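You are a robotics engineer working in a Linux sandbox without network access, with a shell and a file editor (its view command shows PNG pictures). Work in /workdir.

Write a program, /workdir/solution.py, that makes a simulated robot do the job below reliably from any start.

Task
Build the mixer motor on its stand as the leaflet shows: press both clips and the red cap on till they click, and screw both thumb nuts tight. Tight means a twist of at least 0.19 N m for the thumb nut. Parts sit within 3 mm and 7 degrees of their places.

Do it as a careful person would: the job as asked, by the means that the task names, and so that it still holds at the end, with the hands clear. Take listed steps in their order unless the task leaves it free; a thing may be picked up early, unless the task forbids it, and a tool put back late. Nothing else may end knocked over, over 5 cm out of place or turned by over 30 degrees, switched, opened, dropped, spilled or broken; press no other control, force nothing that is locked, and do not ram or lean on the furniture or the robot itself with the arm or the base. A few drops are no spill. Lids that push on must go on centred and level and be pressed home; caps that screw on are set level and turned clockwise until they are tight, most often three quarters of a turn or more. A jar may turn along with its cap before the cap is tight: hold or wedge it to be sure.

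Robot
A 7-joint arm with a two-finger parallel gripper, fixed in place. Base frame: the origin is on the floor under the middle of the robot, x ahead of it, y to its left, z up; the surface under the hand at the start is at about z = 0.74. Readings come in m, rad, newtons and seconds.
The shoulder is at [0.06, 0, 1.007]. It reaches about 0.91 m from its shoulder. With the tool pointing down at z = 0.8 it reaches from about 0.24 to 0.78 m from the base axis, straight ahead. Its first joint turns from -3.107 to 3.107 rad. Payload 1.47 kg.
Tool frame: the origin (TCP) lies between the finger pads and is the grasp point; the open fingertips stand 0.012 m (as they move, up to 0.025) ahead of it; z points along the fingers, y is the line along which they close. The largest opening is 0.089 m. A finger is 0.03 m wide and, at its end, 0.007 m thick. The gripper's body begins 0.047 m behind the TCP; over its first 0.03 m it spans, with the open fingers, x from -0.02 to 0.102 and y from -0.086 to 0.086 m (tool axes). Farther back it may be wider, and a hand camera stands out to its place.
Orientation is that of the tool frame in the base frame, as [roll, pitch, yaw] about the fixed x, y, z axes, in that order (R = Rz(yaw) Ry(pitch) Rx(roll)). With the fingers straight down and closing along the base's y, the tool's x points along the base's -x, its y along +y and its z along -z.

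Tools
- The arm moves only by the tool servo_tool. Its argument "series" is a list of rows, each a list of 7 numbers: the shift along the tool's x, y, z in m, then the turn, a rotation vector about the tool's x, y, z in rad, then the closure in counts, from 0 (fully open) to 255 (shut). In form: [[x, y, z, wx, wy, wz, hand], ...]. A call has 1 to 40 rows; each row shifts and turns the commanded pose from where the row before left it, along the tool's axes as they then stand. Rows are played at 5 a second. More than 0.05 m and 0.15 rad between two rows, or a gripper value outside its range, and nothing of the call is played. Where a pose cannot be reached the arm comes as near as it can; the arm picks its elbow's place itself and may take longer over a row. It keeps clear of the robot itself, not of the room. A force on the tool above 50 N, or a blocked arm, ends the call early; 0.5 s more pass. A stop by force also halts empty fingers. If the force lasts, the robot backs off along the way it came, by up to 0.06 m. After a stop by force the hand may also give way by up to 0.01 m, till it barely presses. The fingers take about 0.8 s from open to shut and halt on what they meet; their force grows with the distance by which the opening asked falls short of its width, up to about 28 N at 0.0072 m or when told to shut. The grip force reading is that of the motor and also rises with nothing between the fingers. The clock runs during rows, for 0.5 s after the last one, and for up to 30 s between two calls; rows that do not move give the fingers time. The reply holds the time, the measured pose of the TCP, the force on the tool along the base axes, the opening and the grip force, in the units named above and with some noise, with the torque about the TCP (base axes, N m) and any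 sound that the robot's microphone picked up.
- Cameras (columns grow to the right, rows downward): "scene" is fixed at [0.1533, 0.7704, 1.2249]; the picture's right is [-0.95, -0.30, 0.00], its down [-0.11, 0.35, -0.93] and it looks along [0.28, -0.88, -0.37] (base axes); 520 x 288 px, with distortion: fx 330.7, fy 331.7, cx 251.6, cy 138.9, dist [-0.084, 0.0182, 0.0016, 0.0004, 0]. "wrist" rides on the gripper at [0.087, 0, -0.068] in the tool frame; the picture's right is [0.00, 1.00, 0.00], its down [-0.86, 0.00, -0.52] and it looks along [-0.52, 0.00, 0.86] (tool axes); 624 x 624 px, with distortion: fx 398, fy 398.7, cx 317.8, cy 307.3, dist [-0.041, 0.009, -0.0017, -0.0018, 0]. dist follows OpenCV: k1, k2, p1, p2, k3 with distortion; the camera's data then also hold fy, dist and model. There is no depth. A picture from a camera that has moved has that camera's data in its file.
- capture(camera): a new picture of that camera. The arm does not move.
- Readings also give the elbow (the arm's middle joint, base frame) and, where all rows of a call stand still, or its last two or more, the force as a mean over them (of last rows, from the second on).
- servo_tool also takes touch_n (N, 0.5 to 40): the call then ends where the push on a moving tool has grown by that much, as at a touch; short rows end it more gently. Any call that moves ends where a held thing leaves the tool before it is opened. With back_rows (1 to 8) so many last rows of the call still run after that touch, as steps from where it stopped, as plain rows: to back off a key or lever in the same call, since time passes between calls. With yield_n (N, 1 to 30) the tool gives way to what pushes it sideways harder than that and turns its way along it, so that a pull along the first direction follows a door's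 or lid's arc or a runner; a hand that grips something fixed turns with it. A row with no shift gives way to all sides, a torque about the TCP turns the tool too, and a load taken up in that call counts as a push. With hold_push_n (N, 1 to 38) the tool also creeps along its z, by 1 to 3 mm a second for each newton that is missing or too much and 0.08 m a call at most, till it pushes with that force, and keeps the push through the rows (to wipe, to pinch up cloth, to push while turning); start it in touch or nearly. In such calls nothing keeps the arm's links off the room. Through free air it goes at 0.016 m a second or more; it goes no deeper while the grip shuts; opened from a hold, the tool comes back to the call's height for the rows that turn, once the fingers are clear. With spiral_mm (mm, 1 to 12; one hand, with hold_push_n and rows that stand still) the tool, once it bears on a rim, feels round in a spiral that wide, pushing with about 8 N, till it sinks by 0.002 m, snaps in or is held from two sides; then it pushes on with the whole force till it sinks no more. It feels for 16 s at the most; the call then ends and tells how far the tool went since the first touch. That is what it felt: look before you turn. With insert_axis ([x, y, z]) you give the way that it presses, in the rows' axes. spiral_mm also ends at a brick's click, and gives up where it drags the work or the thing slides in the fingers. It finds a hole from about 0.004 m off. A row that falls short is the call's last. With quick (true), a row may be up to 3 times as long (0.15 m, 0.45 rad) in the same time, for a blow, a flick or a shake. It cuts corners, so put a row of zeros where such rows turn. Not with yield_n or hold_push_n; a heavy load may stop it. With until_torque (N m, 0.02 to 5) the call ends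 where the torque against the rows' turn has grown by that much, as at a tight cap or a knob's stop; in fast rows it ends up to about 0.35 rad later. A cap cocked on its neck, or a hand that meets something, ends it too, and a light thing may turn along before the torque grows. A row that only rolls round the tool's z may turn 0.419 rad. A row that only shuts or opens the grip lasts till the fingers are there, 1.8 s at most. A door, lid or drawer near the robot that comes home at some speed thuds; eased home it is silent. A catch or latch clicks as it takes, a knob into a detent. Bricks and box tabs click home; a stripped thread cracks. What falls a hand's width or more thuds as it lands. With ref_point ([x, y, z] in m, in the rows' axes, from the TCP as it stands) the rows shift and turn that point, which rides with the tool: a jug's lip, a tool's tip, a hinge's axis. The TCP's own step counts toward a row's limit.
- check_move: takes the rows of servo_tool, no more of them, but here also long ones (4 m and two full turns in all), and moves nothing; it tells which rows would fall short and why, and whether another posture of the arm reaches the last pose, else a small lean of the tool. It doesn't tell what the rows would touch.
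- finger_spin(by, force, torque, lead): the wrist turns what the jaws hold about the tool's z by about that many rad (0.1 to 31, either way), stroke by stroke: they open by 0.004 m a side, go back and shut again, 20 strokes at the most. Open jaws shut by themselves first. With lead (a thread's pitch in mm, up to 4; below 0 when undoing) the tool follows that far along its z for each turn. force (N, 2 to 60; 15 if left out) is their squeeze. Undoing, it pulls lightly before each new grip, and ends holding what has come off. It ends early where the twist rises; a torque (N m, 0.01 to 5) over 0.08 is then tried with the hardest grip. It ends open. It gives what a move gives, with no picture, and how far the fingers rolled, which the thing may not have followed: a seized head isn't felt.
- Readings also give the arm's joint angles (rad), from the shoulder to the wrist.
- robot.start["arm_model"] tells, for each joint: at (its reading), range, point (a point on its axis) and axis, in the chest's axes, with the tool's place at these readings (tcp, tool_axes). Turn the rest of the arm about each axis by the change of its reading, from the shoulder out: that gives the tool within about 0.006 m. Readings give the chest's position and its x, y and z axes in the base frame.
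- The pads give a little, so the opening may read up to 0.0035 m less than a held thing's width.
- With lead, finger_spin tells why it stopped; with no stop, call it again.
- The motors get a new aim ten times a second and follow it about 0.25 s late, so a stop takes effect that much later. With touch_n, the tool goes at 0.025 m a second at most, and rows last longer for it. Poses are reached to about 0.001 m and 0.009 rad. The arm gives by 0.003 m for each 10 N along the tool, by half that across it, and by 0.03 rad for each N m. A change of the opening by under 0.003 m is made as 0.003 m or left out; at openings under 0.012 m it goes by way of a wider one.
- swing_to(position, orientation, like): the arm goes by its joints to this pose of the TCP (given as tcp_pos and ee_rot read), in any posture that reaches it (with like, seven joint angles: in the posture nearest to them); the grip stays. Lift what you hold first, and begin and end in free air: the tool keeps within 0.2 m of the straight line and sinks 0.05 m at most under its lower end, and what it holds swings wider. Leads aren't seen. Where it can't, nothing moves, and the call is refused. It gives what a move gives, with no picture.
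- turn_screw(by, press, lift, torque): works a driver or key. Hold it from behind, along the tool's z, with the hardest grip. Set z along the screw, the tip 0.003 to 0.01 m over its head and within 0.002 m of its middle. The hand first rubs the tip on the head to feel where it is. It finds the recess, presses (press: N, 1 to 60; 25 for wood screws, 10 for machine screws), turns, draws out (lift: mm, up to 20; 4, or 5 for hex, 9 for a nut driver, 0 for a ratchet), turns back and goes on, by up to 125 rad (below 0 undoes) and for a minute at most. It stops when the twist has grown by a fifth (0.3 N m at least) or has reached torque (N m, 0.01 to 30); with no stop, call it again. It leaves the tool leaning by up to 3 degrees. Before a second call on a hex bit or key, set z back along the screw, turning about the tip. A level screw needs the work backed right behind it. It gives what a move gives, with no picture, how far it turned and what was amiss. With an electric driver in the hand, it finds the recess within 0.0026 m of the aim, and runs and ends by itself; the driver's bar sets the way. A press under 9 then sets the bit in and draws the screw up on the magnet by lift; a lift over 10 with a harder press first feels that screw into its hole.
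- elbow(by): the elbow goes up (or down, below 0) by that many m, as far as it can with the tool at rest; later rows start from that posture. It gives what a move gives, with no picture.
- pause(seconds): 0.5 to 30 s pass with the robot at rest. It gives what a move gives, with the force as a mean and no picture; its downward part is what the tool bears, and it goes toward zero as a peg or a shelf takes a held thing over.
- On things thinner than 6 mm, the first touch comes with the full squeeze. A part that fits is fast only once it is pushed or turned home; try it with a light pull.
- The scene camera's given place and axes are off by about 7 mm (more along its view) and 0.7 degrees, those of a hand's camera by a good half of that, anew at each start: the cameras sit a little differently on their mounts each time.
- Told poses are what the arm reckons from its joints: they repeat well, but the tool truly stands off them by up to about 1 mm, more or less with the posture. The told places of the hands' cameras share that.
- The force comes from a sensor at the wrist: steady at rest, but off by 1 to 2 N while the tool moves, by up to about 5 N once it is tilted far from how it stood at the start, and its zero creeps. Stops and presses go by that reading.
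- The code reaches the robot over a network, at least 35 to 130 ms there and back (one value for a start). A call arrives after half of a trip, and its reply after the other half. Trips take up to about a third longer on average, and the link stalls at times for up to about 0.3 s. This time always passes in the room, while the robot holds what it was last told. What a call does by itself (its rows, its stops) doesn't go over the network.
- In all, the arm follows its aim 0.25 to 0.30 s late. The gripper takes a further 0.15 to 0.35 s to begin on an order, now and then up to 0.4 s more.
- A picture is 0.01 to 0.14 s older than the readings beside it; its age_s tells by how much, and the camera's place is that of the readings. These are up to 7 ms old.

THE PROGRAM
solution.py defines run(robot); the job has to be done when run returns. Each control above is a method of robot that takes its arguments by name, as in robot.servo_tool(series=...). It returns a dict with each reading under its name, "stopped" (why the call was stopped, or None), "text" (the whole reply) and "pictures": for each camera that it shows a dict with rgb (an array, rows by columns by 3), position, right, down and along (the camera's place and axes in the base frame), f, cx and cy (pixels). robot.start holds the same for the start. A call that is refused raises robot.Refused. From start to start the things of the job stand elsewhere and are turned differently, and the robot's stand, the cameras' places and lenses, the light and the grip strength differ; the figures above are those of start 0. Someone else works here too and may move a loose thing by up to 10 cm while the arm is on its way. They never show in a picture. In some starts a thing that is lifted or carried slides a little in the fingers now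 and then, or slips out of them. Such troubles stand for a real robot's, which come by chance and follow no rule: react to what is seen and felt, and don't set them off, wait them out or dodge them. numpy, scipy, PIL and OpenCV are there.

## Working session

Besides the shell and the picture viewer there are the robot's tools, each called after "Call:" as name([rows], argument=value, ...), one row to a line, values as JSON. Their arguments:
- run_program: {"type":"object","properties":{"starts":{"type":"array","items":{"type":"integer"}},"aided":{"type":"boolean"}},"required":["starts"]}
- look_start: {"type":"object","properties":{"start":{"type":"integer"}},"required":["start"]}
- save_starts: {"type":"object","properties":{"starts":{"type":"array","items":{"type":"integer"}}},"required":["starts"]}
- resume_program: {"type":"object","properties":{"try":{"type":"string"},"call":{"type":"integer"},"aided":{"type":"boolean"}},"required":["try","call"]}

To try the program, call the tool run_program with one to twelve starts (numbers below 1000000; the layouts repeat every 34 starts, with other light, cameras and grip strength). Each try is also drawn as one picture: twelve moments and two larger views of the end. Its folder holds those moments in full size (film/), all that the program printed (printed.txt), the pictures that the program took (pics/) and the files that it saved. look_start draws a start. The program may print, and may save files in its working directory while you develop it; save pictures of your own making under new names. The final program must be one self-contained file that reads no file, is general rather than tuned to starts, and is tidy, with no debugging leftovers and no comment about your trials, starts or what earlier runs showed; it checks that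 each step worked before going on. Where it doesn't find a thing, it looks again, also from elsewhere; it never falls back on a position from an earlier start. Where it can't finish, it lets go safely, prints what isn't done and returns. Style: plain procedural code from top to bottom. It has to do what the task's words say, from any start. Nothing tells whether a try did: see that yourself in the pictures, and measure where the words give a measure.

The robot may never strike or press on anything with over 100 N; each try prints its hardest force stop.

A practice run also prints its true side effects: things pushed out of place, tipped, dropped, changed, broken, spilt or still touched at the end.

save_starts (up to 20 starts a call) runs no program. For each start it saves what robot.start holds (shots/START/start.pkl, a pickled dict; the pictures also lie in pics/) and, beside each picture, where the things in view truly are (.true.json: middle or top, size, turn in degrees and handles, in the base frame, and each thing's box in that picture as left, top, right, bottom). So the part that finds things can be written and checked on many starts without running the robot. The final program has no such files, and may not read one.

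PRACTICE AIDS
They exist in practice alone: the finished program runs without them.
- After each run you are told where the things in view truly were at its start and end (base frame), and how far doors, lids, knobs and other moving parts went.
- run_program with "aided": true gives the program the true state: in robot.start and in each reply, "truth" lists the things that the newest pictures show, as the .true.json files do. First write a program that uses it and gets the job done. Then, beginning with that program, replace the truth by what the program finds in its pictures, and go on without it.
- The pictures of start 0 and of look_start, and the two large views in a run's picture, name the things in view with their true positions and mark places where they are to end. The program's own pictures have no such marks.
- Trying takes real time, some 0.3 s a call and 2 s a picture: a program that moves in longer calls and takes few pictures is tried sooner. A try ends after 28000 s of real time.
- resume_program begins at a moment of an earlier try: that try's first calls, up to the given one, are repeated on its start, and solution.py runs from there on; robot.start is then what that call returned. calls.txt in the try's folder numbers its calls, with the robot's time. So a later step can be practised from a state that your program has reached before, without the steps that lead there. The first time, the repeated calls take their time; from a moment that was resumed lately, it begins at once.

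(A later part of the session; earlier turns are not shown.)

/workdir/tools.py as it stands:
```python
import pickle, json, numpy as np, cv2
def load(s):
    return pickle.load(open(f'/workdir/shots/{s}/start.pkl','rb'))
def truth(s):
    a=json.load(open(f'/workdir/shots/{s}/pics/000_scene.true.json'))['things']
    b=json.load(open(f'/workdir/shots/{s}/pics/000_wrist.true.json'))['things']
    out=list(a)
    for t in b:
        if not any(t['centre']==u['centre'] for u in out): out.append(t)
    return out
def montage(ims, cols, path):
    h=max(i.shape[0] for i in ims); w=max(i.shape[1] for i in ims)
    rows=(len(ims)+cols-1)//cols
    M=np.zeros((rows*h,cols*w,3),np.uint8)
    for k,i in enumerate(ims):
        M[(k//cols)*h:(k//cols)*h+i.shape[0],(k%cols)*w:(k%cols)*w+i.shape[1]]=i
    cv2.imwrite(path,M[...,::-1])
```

View /workdir/tmp/w0.png

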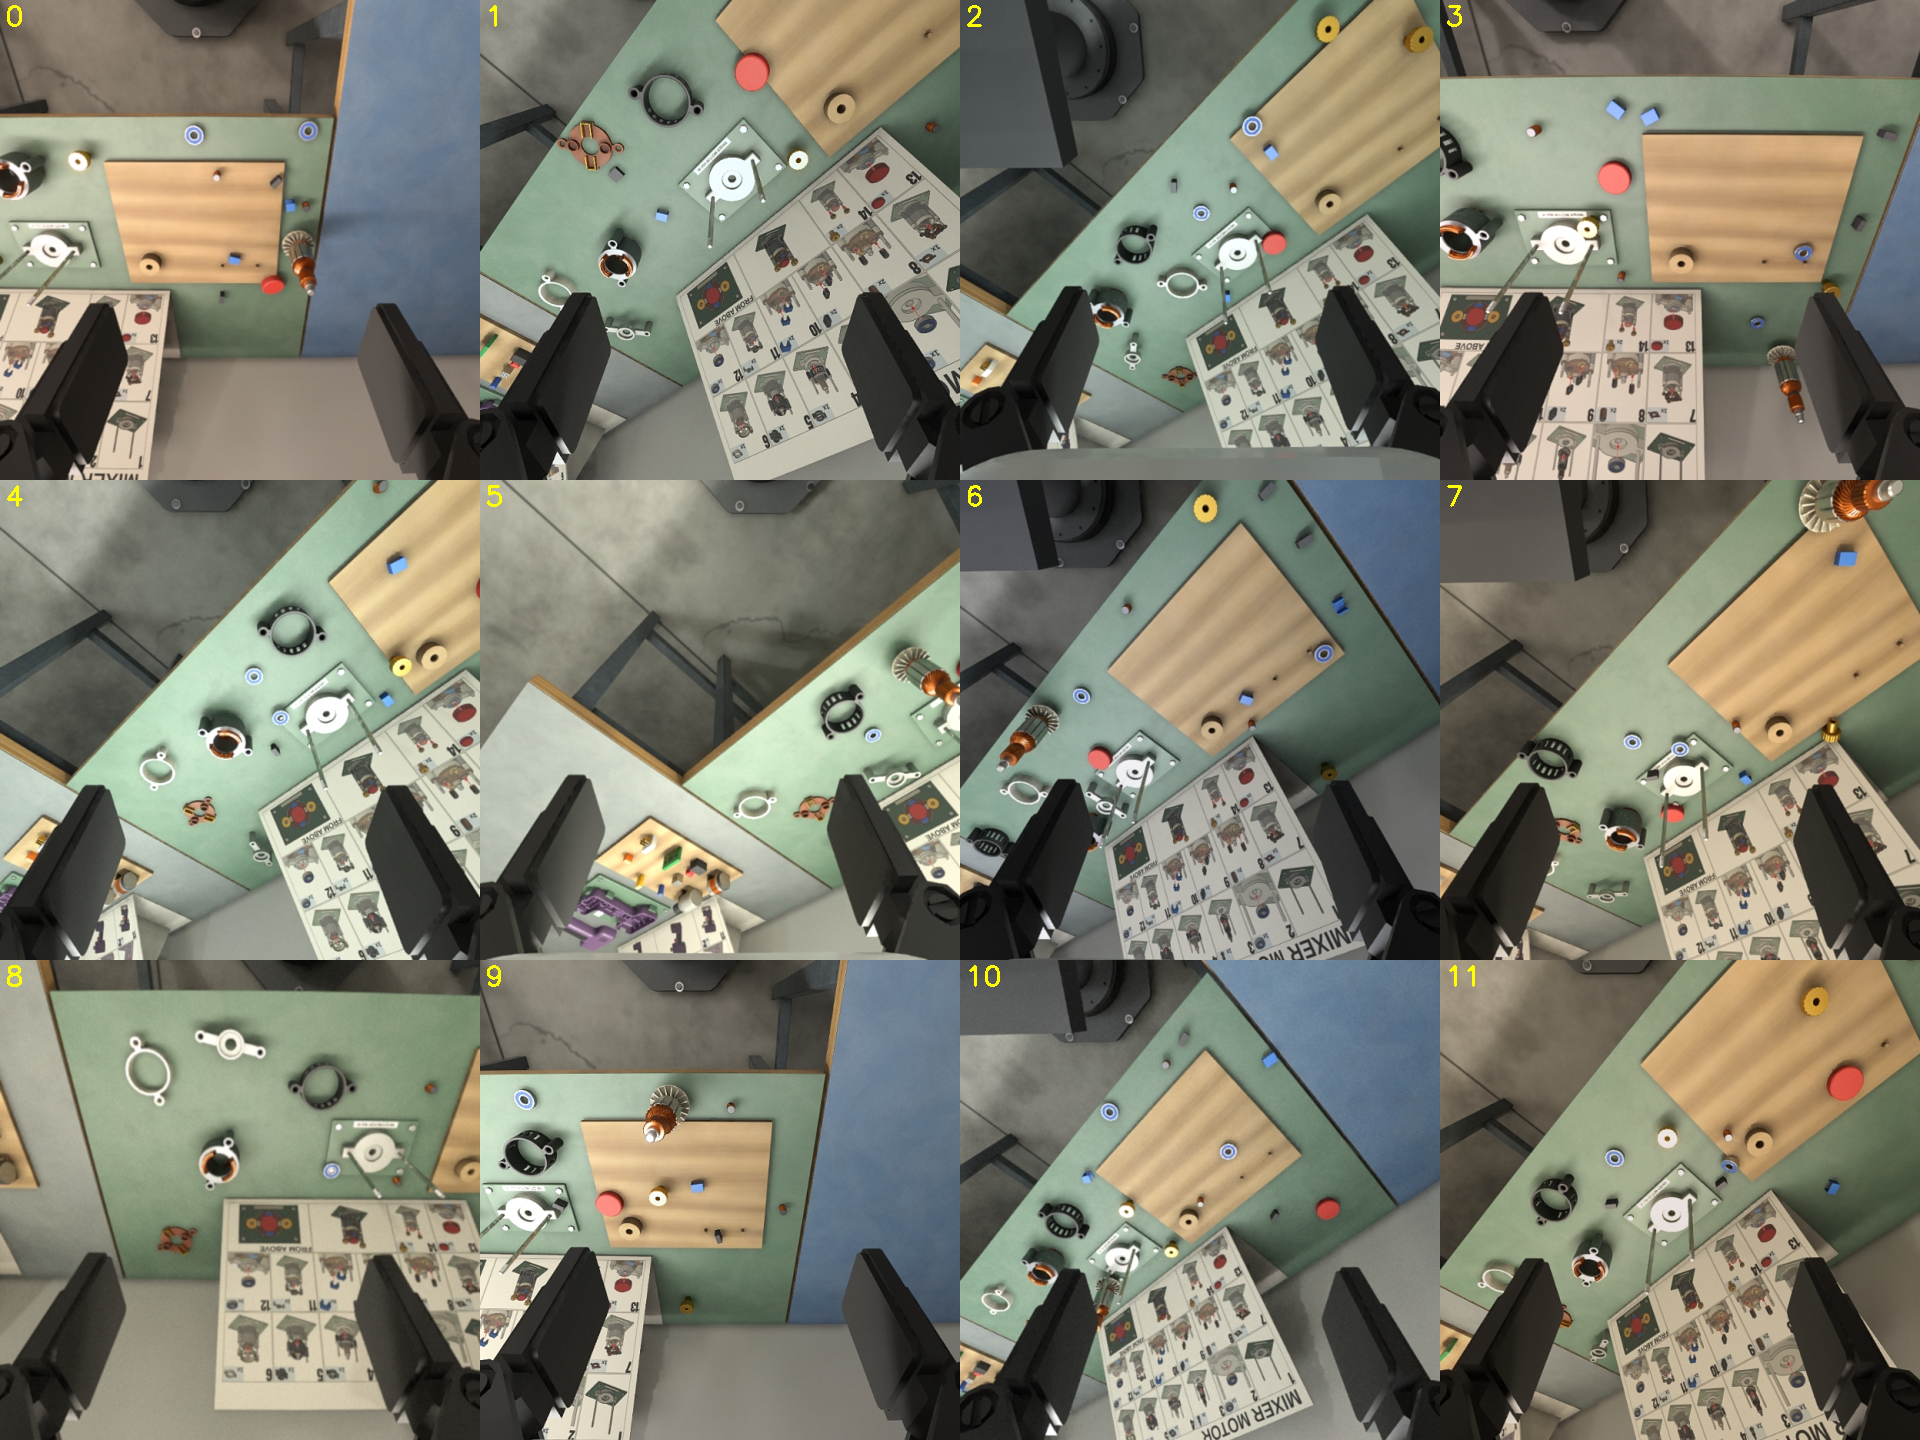

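View /workdir/tmp/s0.png

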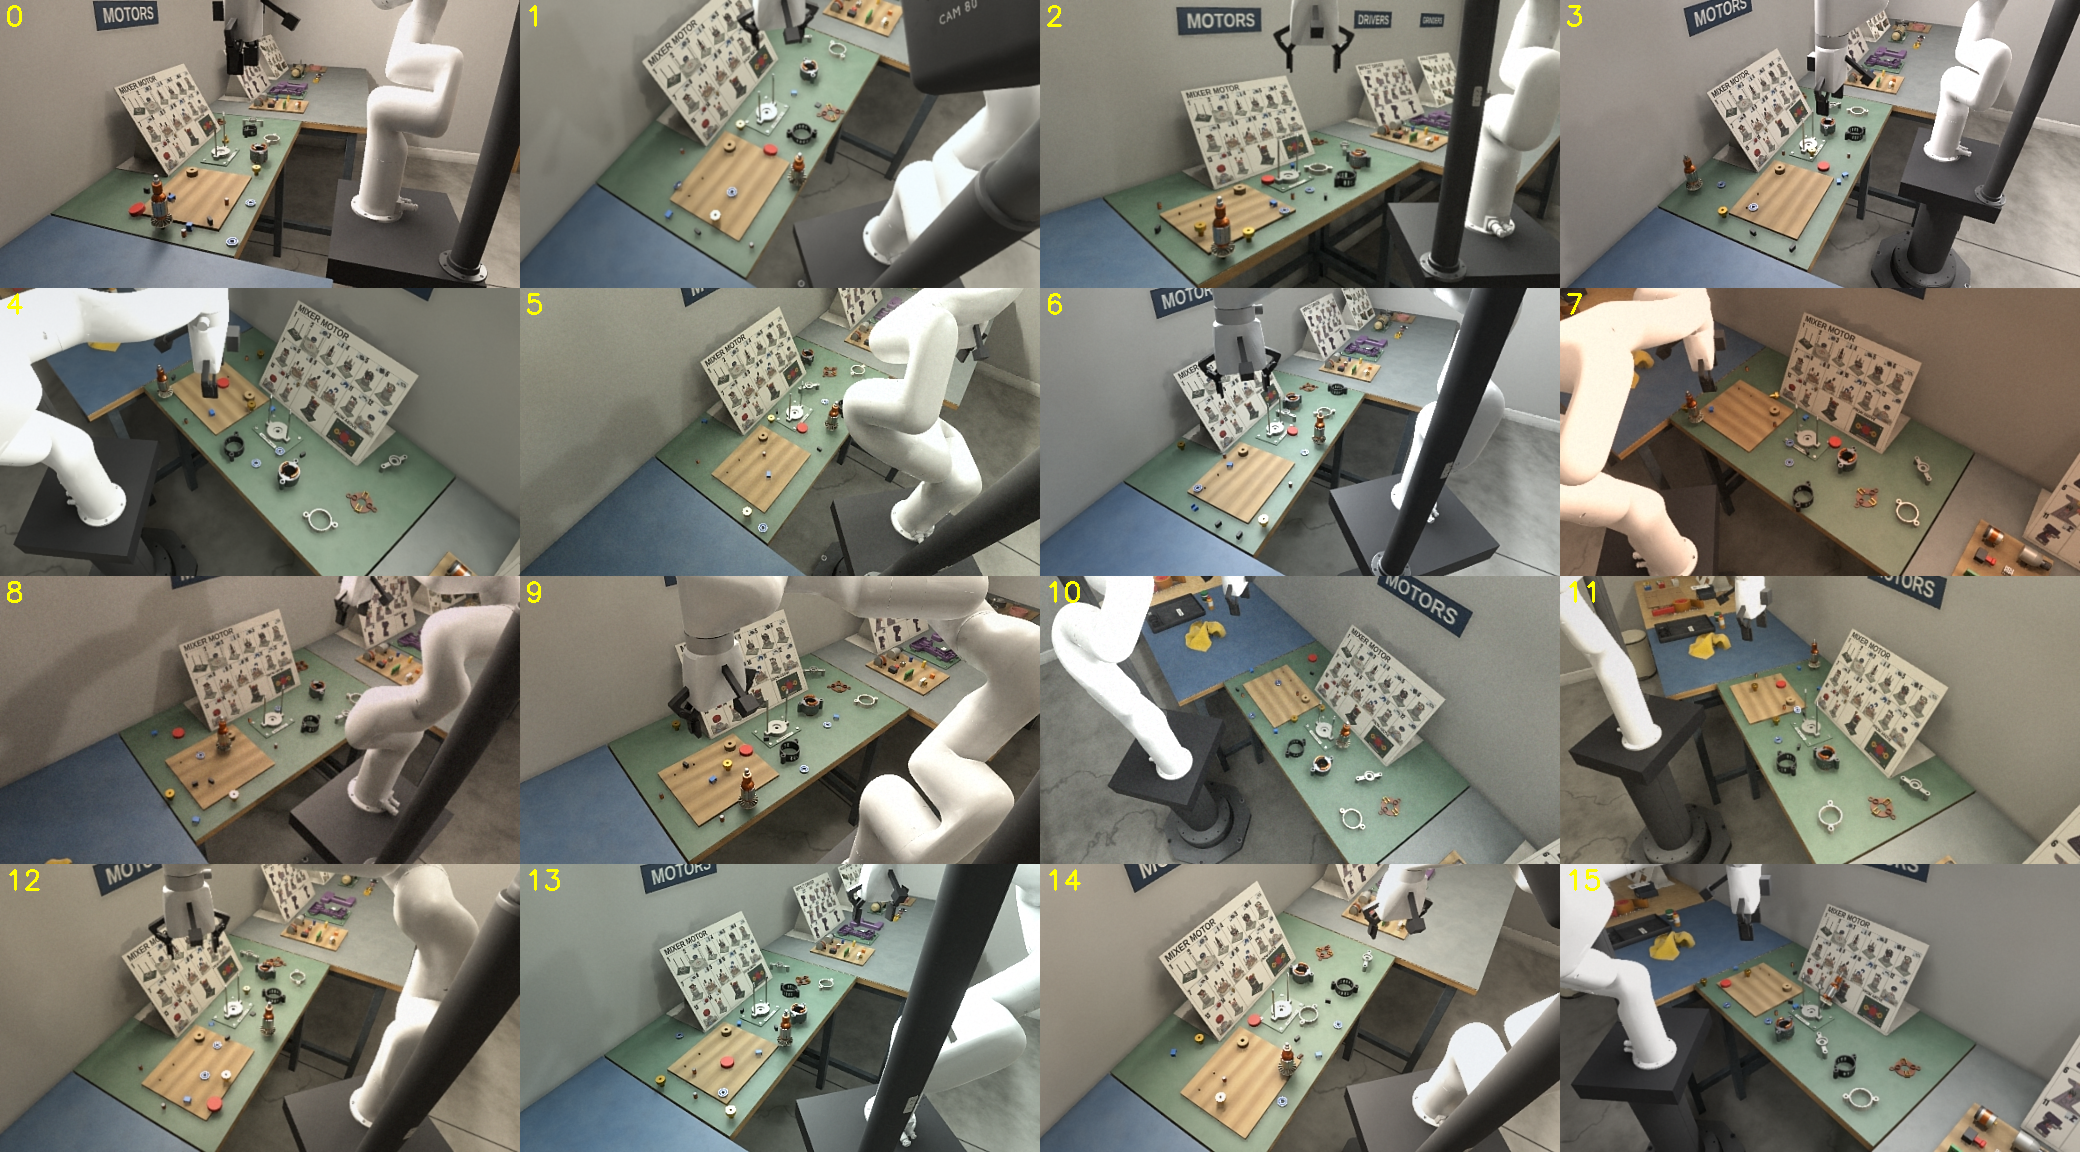

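```bash
cd /workdir; python3 -c "
from tools import *
for s in range(34):
    for t in truth(s):
        if t['name'] in('motor leaflet','motor parts board') or t['tilt']!=0 or set(t)-{'name','centre','size','yaw','tilt','foot_top_z','box'}: print(s,{k:v for k,v in t.items() if k not in('box','size')})
"
cat > solution.py <<'EOF'
import numpy as np, os, sys, json
from scipy.spatial.transform import Rotation as Rot
def pose(r):
    return np.array(r['tcp_pos']), Rot.from_euler('xyz', r['ee_rot']).as_matrix()
def run(robot):
    print(os.getcwd(), sys.path, os.listdir('.'), os.path.exists('/workdir/tools.py'), os.cpu_count())
    print(dir(robot))
    last=[robot.start]
    print(json.dumps(robot.start.get('truth')))
    def go(p,R,hand=0):
        p0,R0=pose(last[0])
        rv=Rot.from_matrix(R0.T@R).as_rotvec()
        n=int(max(np.linalg.norm(p-p0)/0.04,np.linalg.norm(rv)/0.14,1))+1
        rows=[];Rc=R0
        for i in range(n):
            rows.append(list(Rc.T@(p-p0)/n)+list(rv/n)+[hand])
            Rc=Rc@Rot.from_rotvec(rv/n).as_matrix()
        last[0]=robot.servo_tool(series=rows)
        print(last[0]['text'], list(last[0].keys()), list(last[0]['pictures'].keys()))
    D=np.diag([-1.,1,-1])
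    Rl=Rot.from_euler('y',-25,degrees=True).as_matrix()@D
    go(np.array([0.50,-0.15,1.08]),Rl)
    r=robot.capture(camera='wrist'); print(r['text']); print(json.dumps(r.get('truth')))
    for z,x in((1.0,0.655),(0.95,0.625)):
        for y in (-0.03,-0.15,-0.27):
            go(np.array([x,y,z]),Rl)
            r=robot.capture(camera='wrist')
            print(json.dumps(r.get('truth')))
EOF
```

```text
0 {'name': 'brush clip', 'centre': [0.477, 0.213, 0.749], 'yaw': -86.0, 'tilt': 90, 'foot_top_z': [0.74, 0.758]}
0 {'name': 'thumb nut', 'centre': [0.585, -0.296, 0.754], 'yaw': -134.0, 'tilt': 180, 'foot_top_z': [0.74, 0.768]}
1 {'name': 'motor bearing', 'centre': [0.337, 0.488, 0.751], 'yaw': -42.0, 'tilt': 39, 'foot_top_z': [0.739, 0.763]}
1 {'name': 'motor brush', 'centre': [0.515, 0.033, 0.744], 'yaw': -48.0, 'tilt': 90, 'foot_top_z': [0.74, 0.748]}
4 {'name': 'motor parts board', 'centre': [0.318, 0.417, 0.753], 'yaw': -45.0, 'tilt': 0, 'foot_top_z': [0.74, 0.767]}
5 {'name': 'bearing cap', 'centre': [0.445, 0.255, 0.75], 'yaw': -58.0, 'tilt': 11, 'foot_top_z': [0.739, 0.761]}
6 {'name': 'brush clip', 'centre': [0.204, 0.602, 0.746], 'yaw': 34.0, 'tilt': 180, 'foot_top_z': [0.74, 0.753]}
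7 {'name': 'thumb nut', 'centre': [0.353, 0.549, 0.754], 'yaw': -78.0, 'tilt': 96, 'foot_top_z': [0.735, 0.773]}
7 {'name': 'bearing cap', 'centre': [0.53, 0.32, 0.75], 'yaw': -53.0, 'tilt': 10, 'foot_top_z': [0.738, 0.761]}
10 {'name': 'brush clip', 'centre': [0.377, 0.199, 0.749], 'yaw': 1.0, 'tilt': 90, 'foot_top_z': [0.74, 0.758]}
11 {'name': 'motor bearing', 'centre': [0.509, 0.281, 0.75], 'yaw': 9.0, 'tilt': 35, 'foot_top_z': [0.737, 0.764]}
11 {'name': 'motor brush', 'centre': [0.54, 0.271, 0.748], 'yaw': 43.0, 'tilt': 90, 'foot_top_z': [0.74, 0.757]}
12 {'name': 'motor brush', 'centre': [0.488, 0.207, 0.744], 'yaw': -133.0, 'tilt': 90, 'foot_top_z': [0.74, 0.748]}
12 {'name': 'brush clip', 'centre': [0.481, 0.352, 0.746], 'yaw': 88.0, 'tilt': 180, 'foot_top_z': [0.74, 0.753]}
14 {'name': 'copper choke', 'centre': [0.277, 0.318, 0.745], 'yaw': -150.0, 'tilt': 90, 'foot_top_z': [0.739, 0.752]}
14 {'name': 'bearing cap', 'centre': [0.427, 0.427, 0.75], 'yaw': 173.0, 'tilt': 10, 'foot_top_z': [0.739, 0.76]}
15 {'name': 'mixer armature', 'centre': [0.585, 0.276, 0.793], 'yaw': -150.0, 'tilt': 44, 'foot_top_z': [0.723, 0.863]}
16 {'name': 'motor brush', 'centre': [0.447, 0.005, 0.744], 'yaw': 171.0, 'tilt': 90, 'foot_top_z': [0.74, 0.748]}
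17 {'name': 'motor bearing', 'centre': [0.424, 0.289, 0.75], 'yaw': -3.0, 'tilt': 32, 'foot_top_z': [0.737, 0.763]}
18 {'name': 'thumb nut', 'centre': [0.458, -0.006, 0.754], 'yaw': 94.0, 'tilt': 180, 'foot_top_z': [0.74, 0.768]}
18 {'name': 'bearing cap', 'centre': [0.53, 0.004, 0.75], 'yaw': 7.0, 'tilt': 11, 'foot_top_z': [0.739, 0.761]}
18 {'name': 'motor leaflet', 'centre': [0.744, -0.095, 0.873], 'yaw': -90.0, 'tilt': 0, 'foot_top_z': [0.74, 1.005]}
19 {'name': 'copper choke', 'centre': [0.42, 0.242, 0.745], 'yaw': -112.0, 'tilt': 90, 'foot_top_z': [0.739, 0.752]}
19 {'name': 'thumb nut', 'centre': [0.264, 0.545, 0.754], 'yaw': 146.0, 'tilt': 180, 'foot_top_z': [0.74, 0.768]}
19 {'name': 'motor parts board', 'centre': [0.318, 0.346, 0.753], 'yaw': -45.0, 'tilt': 0, 'foot_top_z': [0.74, 0.767]}
21 {'name': 'brush clip', 'centre': [0.398, 0.2, 0.746], 'yaw': 113.0, 'tilt': 180, 'foot_top_z': [0.74, 0.753]}
21 {'name': 'thumb nut', 'centre': [0.482, 0.309, 0.758], 'yaw': 171.0, 'tilt': 152, 'foot_top_z': [0.738, 0.779]}
22 {'name': 'thumb nut', 'centre': [0.492, -0.067, 0.754], 'yaw': 110.0, 'tilt': 180, 'foot_top_z': [0.74, 0.768]}
23 {'name': 'motor brush', 'centre': [0.151, 0.342, 0.744], 'yaw': -130.0, 'tilt': 90, 'foot_top_z': [0.74, 0.748]}
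24 {'name': 'motor bearing', 'centre': [0.391, 0.295, 0.749], 'yaw': 179.0, 'tilt': 28, 'foot_top_z': [0.737, 0.762]}
25 {'name': 'motor bearing', 'centre': [0.49, 0.282, 0.748], 'yaw': 109.0, 'tilt': 20, 'foot_top_z': [0.738, 0.758]}
25 {'name': 'motor brush', 'centre': [0.211, 0.665, 0.748], 'yaw': 36.0, 'tilt': 90, 'foot_top_z': [0.74, 0.757]}
26 {'name': 'motor bearing', 'centre': [0.366, 0.537, 0.749], 'yaw': -87.0, 'tilt': 28, 'foot_top_z': [0.737, 0.761]}
26 {'name': 'motor brush', 'centre': [0.234, 0.337, 0.748], 'yaw': -134.0, 'tilt': 46, 'foot_top_z': [0.74, 0.757]}
26 {'name': 'copper choke', 'centre': [0.253, 0.303, 0.745], 'yaw': 136.0, 'tilt': 90, 'foot_top_z': [0.739, 0.752]}
26 {'name': 'thumb nut', 'centre': [0.536, 0.364, 0.754], 'yaw': -113.0, 'tilt': 180, 'foot_top_z': [0.74, 0.768]}
29 {'name': 'thumb nut', 'centre': [0.598, 0.238, 0.758], 'yaw': -118.0, 'tilt': 150, 'foot_top_z': [0.738, 0.779]}
29 {'name': 'motor parts board', 'centre': [0.318, 0.346, 0.753], 'yaw': -45.0, 'tilt': 0, 'foot_top_z': [0.74, 0.767]}
29 {'name': 'motor leaflet', 'centre': [0.678, 0.314, 0.873], 'yaw': -45.0, 'tilt': 0, 'foot_top_z': [0.74, 1.005]}
30 {'name': 'motor bearing', 'centre': [0.601, 0.259, 0.748], 'yaw': -61.0, 'tilt': 19, 'foot_top_z': [0.739, 0.757]}
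30 {'name': 'copper choke', 'centre': [0.366, 0.305, 0.745], 'yaw': 42.0, 'tilt': 90, 'foot_top_z': [0.739, 0.752]}
30 {'name': 'brush clip', 'centre': [0.127, 0.411, 0.746], 'yaw': -94.0, 'tilt': 180, 'foot_top_z': [0.74, 0.753]}
31 {'name': 'motor brush', 'centre': [0.46, 0.6, 0.744], 'yaw': 174.0, 'tilt': 90, 'foot_top_z': [0.74, 0.748]}
31 {'name': 'copper choke', 'centre': [0.493, 0.317, 0.745], 'yaw': -138.0, 'tilt': 90, 'foot_top_z': [0.738, 0.753]}
32 {'name': 'copper choke', 'centre': [0.447, 0.411, 0.745], 'yaw': -114.0, 'tilt': 90, 'foot_top_z': [0.739, 0.752]}
32 {'name': 'brush clip', 'centre': [0.41, 0.283, 0.746], 'yaw': 143.0, 'tilt': 90, 'foot_top_z': [0.74, 0.753]}
```

Call:
run_program(starts=[0], aided=true)

```text
start 0: the program ran to its end; ended at 15 s after 14 calls; force stops 0; side effects: none; picture: runs/004_start0/film.png
truly, at the start (base frame, m): motor bearing middle [0.367, 0.229, 0.744], turned 9.0 degrees; motor bearing middle [0.373, 0.073, 0.744], turned 116.0 degrees; mixer armature middle [0.539, 0.228, 0.81], turned -50.0 degrees; air baffle middle [0.523, -0.403, 0.755], turned 84.0 degrees; wound stator middle [0.424, -0.182, 0.767], turned 118.0 degrees; insulating collar middle [0.421, -0.349, 0.749], turned 85.0 degrees; brush plate middle [0.693, -0.489, 0.746], turned 102.0 degrees; motor brush middle [0.436, 0.188, 0.757], turned -133.0 degrees; copper choke middle [0.427, 0.103, 0.758], turned -145.0 degrees; motor brush middle [0.664, 0.102, 0.748], turned 82.0 degrees; copper choke middle [0.479, 0.238, 0.749], turned -103.0 degrees; bearing bridge middle [0.539, -0.496, 0.757], turned 7.0 degrees; brush clip middle [0.477, 0.213, 0.749], turned -86.0 degrees; thumb nut middle [0.404, -0.086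, 0.754], turned 43.0 degrees; brush clip middle [0.572, 0.126, 0.755], turned 74.0 degrees; thumb nut middle [0.585, -0.296, 0.754], turned -134.0 degrees
truly, at the end (base frame, m): motor bearing middle [0.367, 0.229, 0.744], turned 9.0 degrees; motor bearing middle [0.373, 0.073, 0.744], turned 116.0 degrees; mixer armature middle [0.539, 0.228, 0.81], turned -50.0 degrees; air baffle middle [0.523, -0.403, 0.755], turned 84.0 degrees; wound stator middle [0.424, -0.182, 0.767], turned 118.0 degrees; insulating collar middle [0.421, -0.349, 0.749], turned 85.0 degrees; brush plate middle [0.693, -0.489, 0.746], turned 102.0 degrees; motor brush middle [0.436, 0.188, 0.757], turned -133.0 degrees; copper choke middle [0.427, 0.103, 0.758], turned -145.0 degrees; motor brush middle [0.664, 0.102, 0.748], turned 82.0 degrees; copper choke middle [0.479, 0.238, 0.749], turned -103.0 degrees; bearing bridge middle [0.539, -0.496, 0.757], turned 7.0 degrees; brush clip middle [0.477, 0.213, 0.749], turned -86.0 degrees; thumb nut middle [0.404, -0.086, 0.754], turned 43.0 degrees; brush clip middle [0.572, 0.126, 0.755], turned 74.0 degrees; thumb nut middle [0.585, -0.296, 0.754], turned -134.0 degrees
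cp_pos', 'ee_rot', 'contact_force', 'moment', 'grip_width', 'grasp_force', 'joint angles', 'elbow', "joints allow a turn about the tool's z of", 'chest position', 'chest axes', 'truth', 'pictures'] []
[{"name": "motor bearing", "centre": [0.367, 0.229, 0.744], "size": [0.026, 0.026, 0.008], "yaw": 9.0, "tilt": 0, "foot_top_z": [0.74, 0.748]}, {"name": "motor bearing", "centre": [0.373, 0.073, 0.744], "size": [0.026, 0.026, 0.008], "yaw": 116.0, "tilt": 0, "foot_top_z": [0.74, 0.748]}, {"name": "mixer armature", "centre": [0.539, 0.228, 0.81], "size": [0.049, 0.049, 0.14], "yaw": -50.0, "tilt": 0, "foot_top_z": [0.74, 0.88]}, {"name": "air baffle", "centre": [0.523, -0.403, 0.755], "size": [0.09, 0.059, 0.03], "yaw": 84.0, "tilt": 0, "foot_top_z": [0.74, 0.77]}, {"name": "wound stator", "centre": [0.424, -0.182, 0.767], "size": [0.09, 0.059, 0.054], "yaw": 118.0, "tilt": 0, "foot_top_z": [0.74, 0.794]}, {"name": "insulating collar", "centre": [0.421, -0.349, 0.749], "size": [0.09, 0.059, 0.018], "yaw": 85.0, "tilt": 0, "foot_top_z": [0.74, 0.758]}, {"name": "brush plate", "centre": [0.693, -0.489, 0.746], "size": [0.09, 0.065, 0.012], "yaw": 102.0, "tilt": 0, "foot_top_z": [0.74, 0.752]}, {"name": "motor brush", "centre": [0.436, 0.188, 0.757], "size": [0.008, 0.017, 0.016], "yaw": -133.0, "tilt": 0, "foot_top_z": [0.749, 0.765]}, {"name": "copper choke", "centre": [0.427, 0.103, 0.758], "size": [0.011, 0.011, 0.018], "yaw": -145.0, "tilt": 0, "foot_top_z": [0.749, 0.767]}, {"name": "motor brush", "centre": [0.664, 0.102, 0.748], "size": [0.008, 0.017, 0.016], "yaw": 82.0, "tilt": 0, "foot_top_z": [0.74, 0.756]}, {"name": "copper choke", "centre": [0.479, 0.238, 0.749], "size": [0.011, 0.011, 0.018], "yaw": -103.0, "tilt": 0, "foot_top_z": [0.74, 0.758]}, {"name": "bearing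 bridge", "centre": [0.539, -0.496, 0.757], "size": [0.09, 0.034, 0.033], "yaw": 7.0, "tilt": 0, "foot_top_z": [0.74, 0.773]}, {"name": "brush clip", "centre": [0.477, 0.213, 0.749], "size": [0.018, 0.013, 0.013], "yaw": -86.0, "tilt": 90, "foot_top_z": [0.74, 0.758]}, {"name": "thumb nut", "centre": [0.404, -0.086, 0.754], "size": [0.026, 0.026, 0.028], "yaw": 43.0, "tilt": 0, "foot_top_z": [0.74, 0.768]}, {"name": "brush clip", "centre": [0.572, 0.126, 0.755], "size": [0.018, 0.013, 0.013], "yaw": 74.0, "tilt": 0, "foot_top_z": [0.749, 0.762]}, {"name": "thumb nut", "centre": [0.585, -0.296, 0.754], "size": [0.026, 0.026, 0.028], "yaw": -134.0, "tilt": 180, "foot_top_z": [0.74, 0.768]}]
```

```bash
cd /workdir/runs/004_start0; ls . pics; cut -c1-420 printed.txt | head -50; cat calls.txt | head -20 | cut -c1-200
```

```text
.:
calls.txt
film
film.png
pics
printed.txt
solution.py

pics:
000_scene.json
000_scene.png
000_wrist.json
000_wrist.png
002_wrist.json
002_wrist.png
004_wrist.json
004_wrist.png
007_wrist.json
007_wrist.png
009_wrist.json
009_wrist.png
011_wrist.json
011_wrist.png
014_wrist.json
014_wrist.png
016_wrist.json
016_wrist.png
['Refused', '__class__', '__delattr__', '__dict__', '__dir__', '__doc__', '__eq__', '__firstlineno__', '__format__', '__ge__', '__getattr__', '__getattribute__', '__getstate__', '__gt__', '__hash__', '__init__', '__init_subclass__', '__le__', '__lt__', '__module__', '__ne__', '__new__', '__reduce__', '__reduce_ex__', '__repr__', '__setattr__', '__sizeof__', '__static_attributes__', '__str__', '__subclasshook__', '__w
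[{"name": "motor bearing", "centre": [0.367, 0.229, 0.744], "size": [0.026, 0.026, 0.008], "yaw": 9.0, "tilt": 0, "foot_top_z": [0.74, 0.748]}, {"name": "motor bearing", "centre": [0.373, 0.073, 0.744], "size": [0.026, 0.026, 0.008], "yaw": 116.0, "tilt": 0, "foot_top_z": [0.74, 0.748]}, {"name": "mixer armature", "centre": [0.539, 0.228, 0.81], "size": [0.049, 0.049, 0.14], "yaw": -50.0, "tilt": 0, "foot_top_z": [0.
time_s: 2.4
tcp_pos: [0.5, -0.1512, 1.0795]
ee_rot: [3.14, 0.431, 3.138]
contact_force: [0.0, 0.1, 0.5]
moment: [-0.02, 0.03, 0.0]
grip_width: 0.0888
grasp_force: 0.1
joint angles: [1.018, -0.901, -0.998, 2.157, -0.827, 1.164, -2.875]
elbow: [-0.0141, -0.2028, 1.2109]
joints allow a turn about the tool's z of: [6.283, -0.349]
chest position: [-0.0001, 0.0002, 1.0069]
chest axes: [[1.0, 0.0, 0.0], [0.0, 1.0, 0.0], [0.0, 0.0, 1.0]] ['stopped', 'text', 'time_s', 'tcp_pos', 'ee_rot', 'contact_force', 'moment', 'grip_width', 'grasp_force', 'joint angles', 'elbow', "joints allow a turn about the tool's z of", 'chest position', 'chest axes', 'truth', 'pictures'] []
taken
[{"name": "motor bearing", "centre": [0.367, 0.229, 0.744], "size": [0.026, 0.026, 0.008], "yaw": 9.0, "tilt": 0, "foot_top_z": [0.74, 0.748]}, {"name": "motor bearing", "centre": [0.373, 0.073, 0.744], "size": [0.026, 0.026, 0.008], "yaw": 116.0, "tilt": 0, "foot_top_z": [0.74, 0.748]}, {"name": "mixer armature", "centre": [0.539, 0.228, 0.81], "size": [0.049, 0.049, 0.14], "yaw": -50.0, "tilt": 0, "foot_top_z": [0.
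time_s: 4.4
tcp_pos: [0.6553, -0.0287, 1.0011]
ee_rot: [-3.138, 0.436, -3.14]
contact_force: [0.0, 0.0, 0.6]
moment: [0.01, 0.03, 0.01]
grip_width: 0.0888
grasp_force: 0.1
joint angles: [1.826, -0.614, -1.646, 1.906, -0.867, 0.862, -2.639]
elbow: [0.1539, -0.1532, 1.244]
joints allow a turn about the tool's z of: [6.109, -0.524]
chest position: [-0.0001, 0.0002, 1.0069]
chest axes: [[1.0, 0.0001, 0.0], [-0.0001, 1.0, 0.0], [0.0, 0.0, 1.0]] ['stopped', 'text', 'time_s', 'tcp_pos', 'ee_rot', 'contact_force', 'moment', 'grip_width', 'grasp_force', 'joint angles', 'elbow', "joints allow a turn about the tool's z of", 'chest position', 'chest axes', 'truth', 'pictures'] []
[{"name": "motor bearing", "centre": [0.367, 0.229, 0.744], "size": [0.026, 0.026, 0.008], "yaw": 9.0, "tilt": 0, "foot_top_z": [0.74, 0.748]}, {"name": "motor bearing", "centre": [0.373, 0.073, 0.744], "size": [0.026, 0.026, 0.008], "yaw": 116.0, "tilt": 0, "foot_top_z": [0.74, 0.748]}, {"name": "mixer armature", "centre": [0.539, 0.228, 0.81], "size": [0.049, 0.049, 0.14], "yaw": -50.0, "tilt": 0, "foot_top_z": [0.
time_s: 6.0
tcp_pos: [0.6553, -0.1496, 1.0005]
ee_rot: [3.142, 0.44, -3.138]
contact_force: [0.2, 0.0, 0.5]
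moment: [0.01, 0.06, 0.0]
grip_width: 0.0888
grasp_force: 0.0
joint angles: [1.684, -0.74, -1.66, 1.82, -0.881, 0.901, -2.871]
elbow: [0.1349, -0.1941, 1.2202]
joints allow a turn about the tool's z of: [6.283, -0.349]
chest position: [-0.0001, 0.0002, 1.0069]
chest axes: [[1.0, 0.0, 0.0], [0.0, 1.0, -0.0001], [0.0, 0.0001, 1.0]] ['stopped', 'text', 'time_s', 'tcp_pos', 'ee_rot', 'contact_force', 'moment', 'grip_width', 'grasp_force', 'joint angles', 'elbow', "joints allow a turn about the tool's z of", 'chest position', 'chest axes', 'truth', 'pictures'] []
[{"name": "motor bearing", "centre": [0.367, 0.229, 0.744], "size": [0.026, 0.026, 0.008], "yaw": 9.0, "tilt": 0, "foot_top_z": [0.74, 0.748]}, {"name": "motor bearing", "centre": [0.373, 0.073, 0.744], "size": [0.026, 0.026, 0.008], "yaw": 116.0, "tilt": 0, "foot_top_z": [0.74, 0.748]}, {"name": "mixer armature", "centre": [0.539, 0.228, 0.81], "size": [0.049, 0.049, 0.14], "yaw": -50.0, "tilt": 0, "foot_top_z": [0.
time_s: 8.4
tcp_pos: [0.6555, -0.27, 0.9999]
ee_rot: [3.14, 0.438, 3.14]
contact_force: [-0.2, -0.2, 0.5]
moment: [0.02, 0.01, 0.02]
grip_width: 0.0888
grasp_force: 0.0
1 2.4 s servo_tool
2 2.5 s capture
3 4.4 s servo_tool
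4 4.6 s capture
5 6.0 s servo_tool
6 6.2 s capture
7 8.4 s servo_tool
8 8.5 s capture
9 10.6 s servo_tool
10 10.7 s capture
11 13.0 s servo_tool
12 13.1 s capture
13 15.2 s servo_tool
14 15.3 s capture
```

```bash
cd /workdir; head -1 runs/004_start0/printed.txt | cut -c400-; python3 -c "
from tools import *
import glob
ims=[cv2.imread(f)[::-1,::-1,::-1] for f in sorted(glob.glob('runs/004_start0/pics/0*_wrist.png'))[1:]]
montage(ims[:1]+ims[2:3]+ims[4:]+ims[1:2],3,'tmp/a.png')"
```

```text
(no output)
```

View /workdir/tmp/a.png

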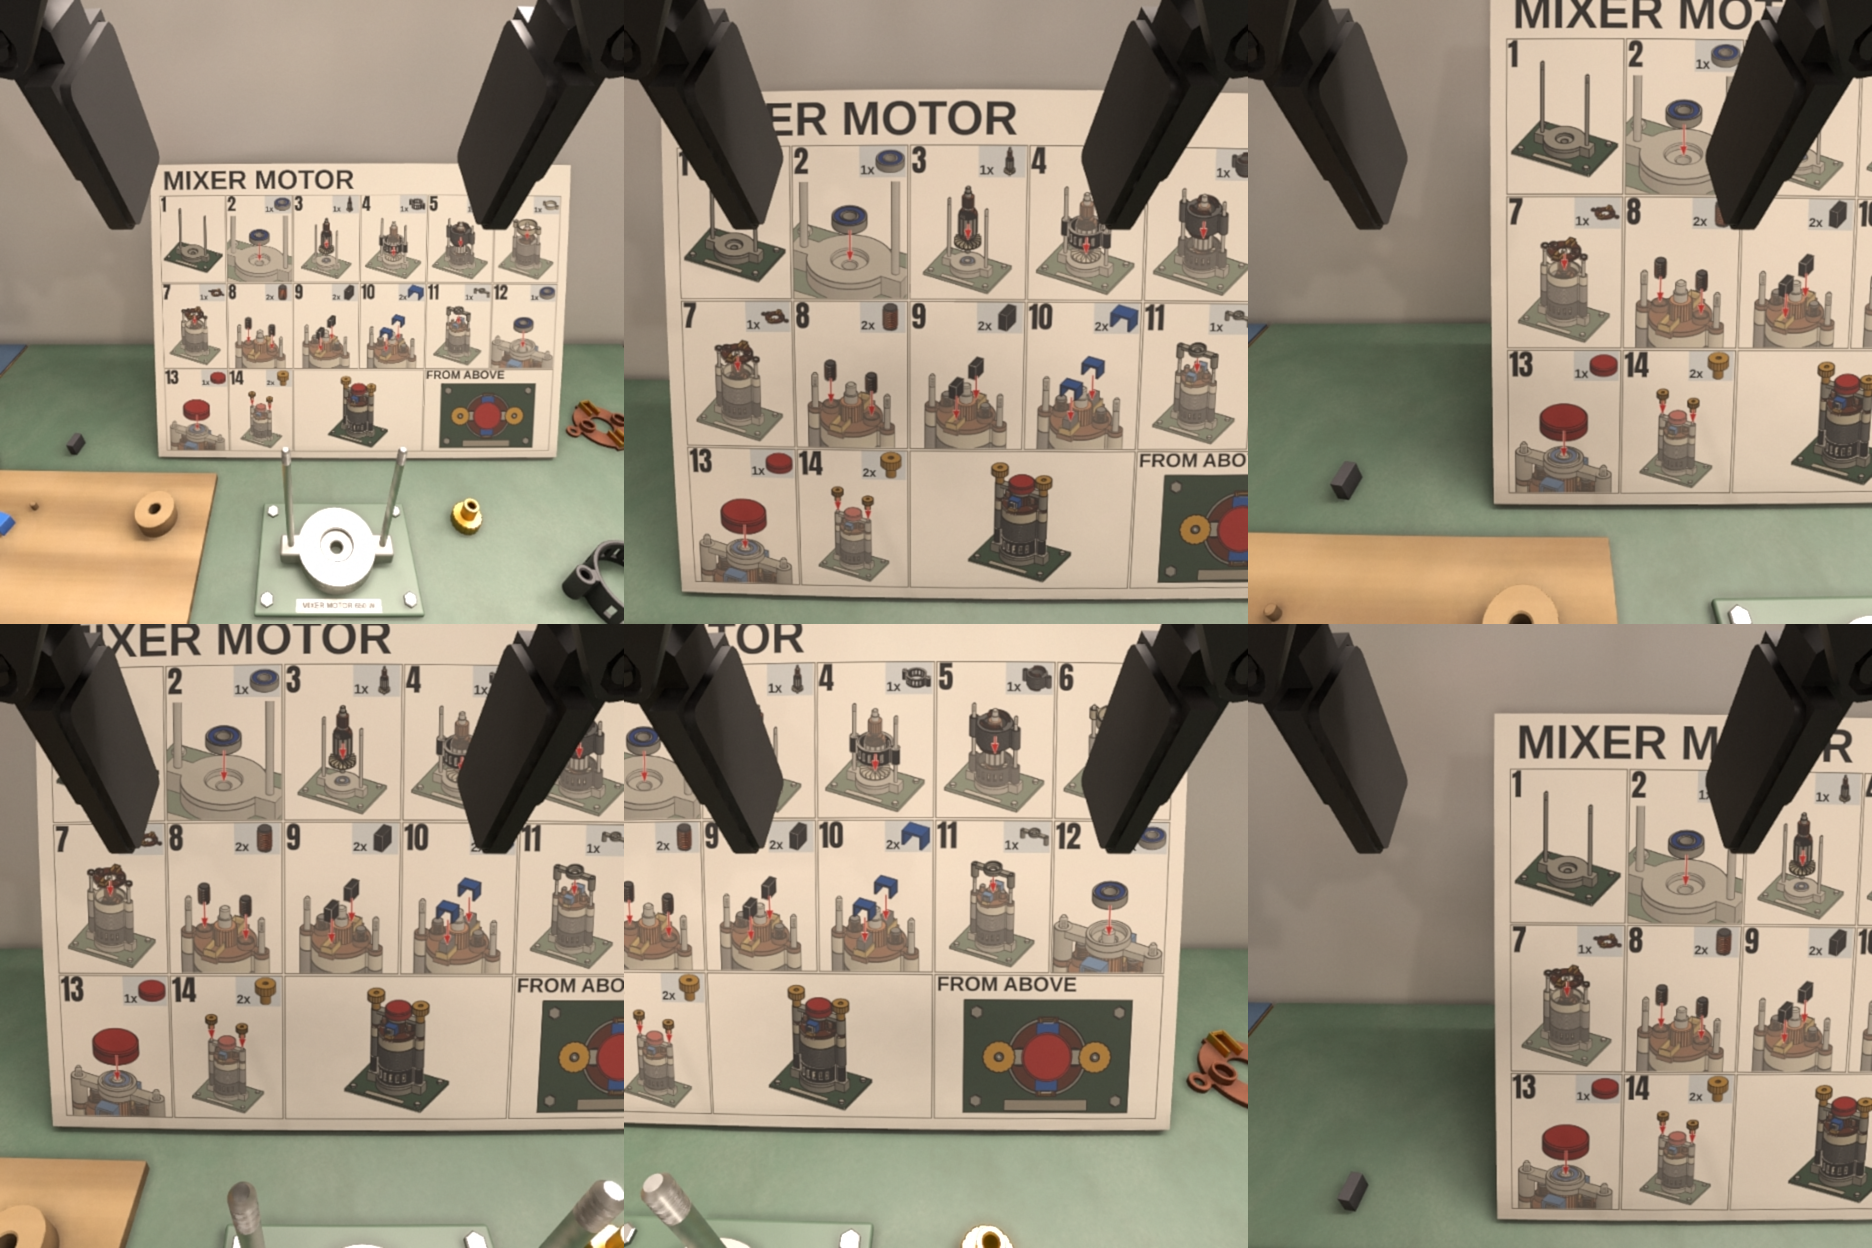

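```bash
cd /workdir
cat > devlib.py <<'EOF'
import numpy as np, json, pickle
from scipy.spatial.transform import Rotation as Rot
DOWN=np.diag([-1.,1,-1])
def Rz(a): return Rot.from_euler('z',a,degrees=True).as_matrix()
def Ry(a): return Rot.from_euler('y',a,degrees=True).as_matrix()
def Rx(a): return Rot.from_euler('x',a,degrees=True).as_matrix()
def pose(r):
    return np.array(r['tcp_pos']), Rot.from_euler('xyz', r['ee_rot']).as_matrix()
class Arm:
    def __init__(s,robot):
        s.robot=robot; s.last=robot.start; s.hand=0; s.m=pickle.load(open('/workdir/shots/0/start.pkl','rb'))['arm_model'] if 'arm_model' not in robot.start else robot.start['arm_model']; s.shots=[]
    def fk(s,q):
        m=s.m; R=np.eye(3); t=np.zeros(3); A=[];P=[]
        for i in range(7):
            a=np.array(m['axis'][i]);a/=np.linalg.norm(a);p=np.array(m['point'][i])
            A.append(R@a);P.append(R@p+t)
            r=Rot.from_rotvec(a*(q[i]-m['at'][i])).as_matrix()
            t=R@(p-r@p)+t; R=R@r
        tcp=R@np.array(m['tcp'])+t
        A=np.array(A);P=np.array(P)
        J=np.vstack([np.cross(A,tcp-P).T,A.T])
        return tcp+[0,0,1.007], R@np.array(m['tool_axes']).T, J
    def ik(s,p,R,q0=None):
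        lo,hi=np.array(s.m['range']).T; best=None
        az=np.arctan2(p[1],p[0]-0.06)
        for q7 in (0,2,-2,2.9,-2.9):
          for q3 in (0,):
            ref=np.array([az,0,q3,1.3,0,1.3,q7]); q=ref.copy()
            for it in range(100):
                pp,RR,J=s.fk(q)
                e=np.r_[p-pp,0.3*Rot.from_matrix(R@RR.T).as_rotvec()]; J[3:]*=0.3
                Jp=J.T@np.linalg.inv(J@J.T+1e-4*np.eye(6))
                g=np.zeros(7); g[2]=-q[2]*0.3*(it<80)
                dq=Jp@e+(np.eye(7)-Jp@J)@g
                q=np.clip(q+dq*min(1,0.4/np.abs(dq).max()),lo+0.15,hi-0.15)
            if np.linalg.norm(e)<5e-4:
                c=abs(q[2])+abs(q[4])*.3+0.05*abs(q[6]-s.last['joint angles'][6])
                if best is None or c<best[0]: best=(c,q)
        return None if best is None else best[1]
    def rows(s,p,R,step=0.04,rstep=0.14):
        p0,R0=pose(s.last)
        rv=Rot.from_matrix(R0.T@R).as_rotvec()
        n=int(max(np.linalg.norm(p-p0)/step,np.linalg.norm(rv)/rstep))+1
        rows=[];Rc=R0
        for i in range(n):
            rows.append(list(Rc.T@(p-p0)/n)+list(rv/n)+[s.hand])
            Rc=Rc@Rot.from_rotvec(rv/n).as_matrix()
        return rows
    def go(s,p,R=None,step=0.04,rstep=0.14,**k):
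        if R is None: R=pose(s.last)[1]
        s.last=s.robot.servo_tool(series=s.rows(np.array(p,float),R,step,rstep),**k)
        if s.last['stopped']: print('STOP',s.last['stopped'])
        return s.last
    def swing(s,p,R):
        p=np.array(p,float)
        q=s.ik(p,R)
        if q is None: print('no ik',p); return None
        try: s.last=s.robot.swing_to(position=list(p),orientation=list(Rot.from_matrix(R).as_euler('xyz')),like=list(q))
        except s.robot.Refused as e: print('refused',e); return None
        return s.last
    def grip(s,h):
        s.hand=h; s.last=s.robot.servo_tool(series=[[0]*6+[h]]); return s.last
    def shot(s,tag='',cam='wrist'):
        r=s.robot.capture(camera=cam); pic=dict(r['pictures'][cam]); pic['tag']=tag
        pic['read']={k:v for k,v in s.last.items() if k not in('pictures','text')}
        pic['truth']=r.get('truth'); s.shots.append(pic); return pic
    def save(s): pickle.dump(s.shots,open('shots.pkl','wb'))
    def say(s,tag=''):
        r=s.last; print(tag,r['time_s'],r['tcp_pos'],r['ee_rot'],'F',r['contact_force'],'M',r['moment'],'w',r['grip_width'],r['grasp_force'],r['stopped'],{k:v for k,v in r.items() if k not in ('stopped', 'text', 'time_s', 'tcp_pos', 'ee_rot', 'contact_force', 'moment', 'grip_width', 'grasp_force', 'joint angles', 'elbow', "joints allow a turn about the tool's z of", 'chest position', 'chest axes', 'truth', 'pictures')})
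CAM=np.array([0.087,0,-0.068]); LOOK=np.array([-0.5184,0,0.8552])
def view_pose(target,yaw,dist,tilt=0):
    R=Rz(yaw)@Ry(tilt)@DOWN
    return np.array(target)-R@(CAM+LOOK*dist),R
EOF
cat > solution.py <<'EOF'
import sys; sys.path.insert(0,'/workdir')
from devlib import *
def run(robot):
    a=Arm(robot)
    r=robot.capture(camera='wrist'); print(r.keys())
    def look(tag,t,yaw,dist,tilt=0,top=1.0):
        p,R=view_pose(t,yaw,dist,tilt)
        if a.ik(p,R) is None: print('skip',tag,yaw); return
        p0,R0=pose(a.last)
        if p0[2]<top: a.go([p0[0],p0[1],top])
        if a.swing([p[0],p[1],max(p[2],top)],R) is None: return
        a.go(p,R); a.say(tag); print(a.last['joint angles'])
        a.shot(tag)
    for yaw in (30,90,135,180,-135,-90,-30):
        look('stand',[0.565,-0.152,0.80],yaw,0.28,0)
    for yaw in (30,100,180,-100):
        look('stand',[0.565,-0.152,0.76],yaw,0.28,25)
    for tag,t in (('stator',[0.424,-0.182,0.78]),('collar',[0.421,-0.349,0.75]),('baffle',[0.523,-0.403,0.76]),('bridge',[0.539,-0.496,0.76]),('nut180',[0.585,-0.296,0.76]),('nut',[0.404,-0.086,0.76]),('bearing',[0.373,0.073,0.745]),('choke',[0.427,0.103,0.758]),('clip',[0.572,0.126,0.755]),('ring',[0.58,0.0,0.76])):
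        for yaw,tilt in ((90,25),(180,0),(-90,0)):
            if tag in('nut180','ring') and yaw!=180: continue
            look(tag,t,yaw,0.175 if tag not in('nut180','ring') else 0.2,tilt,0.98)
    a.save()
EOF
```

```text
(no output)
```

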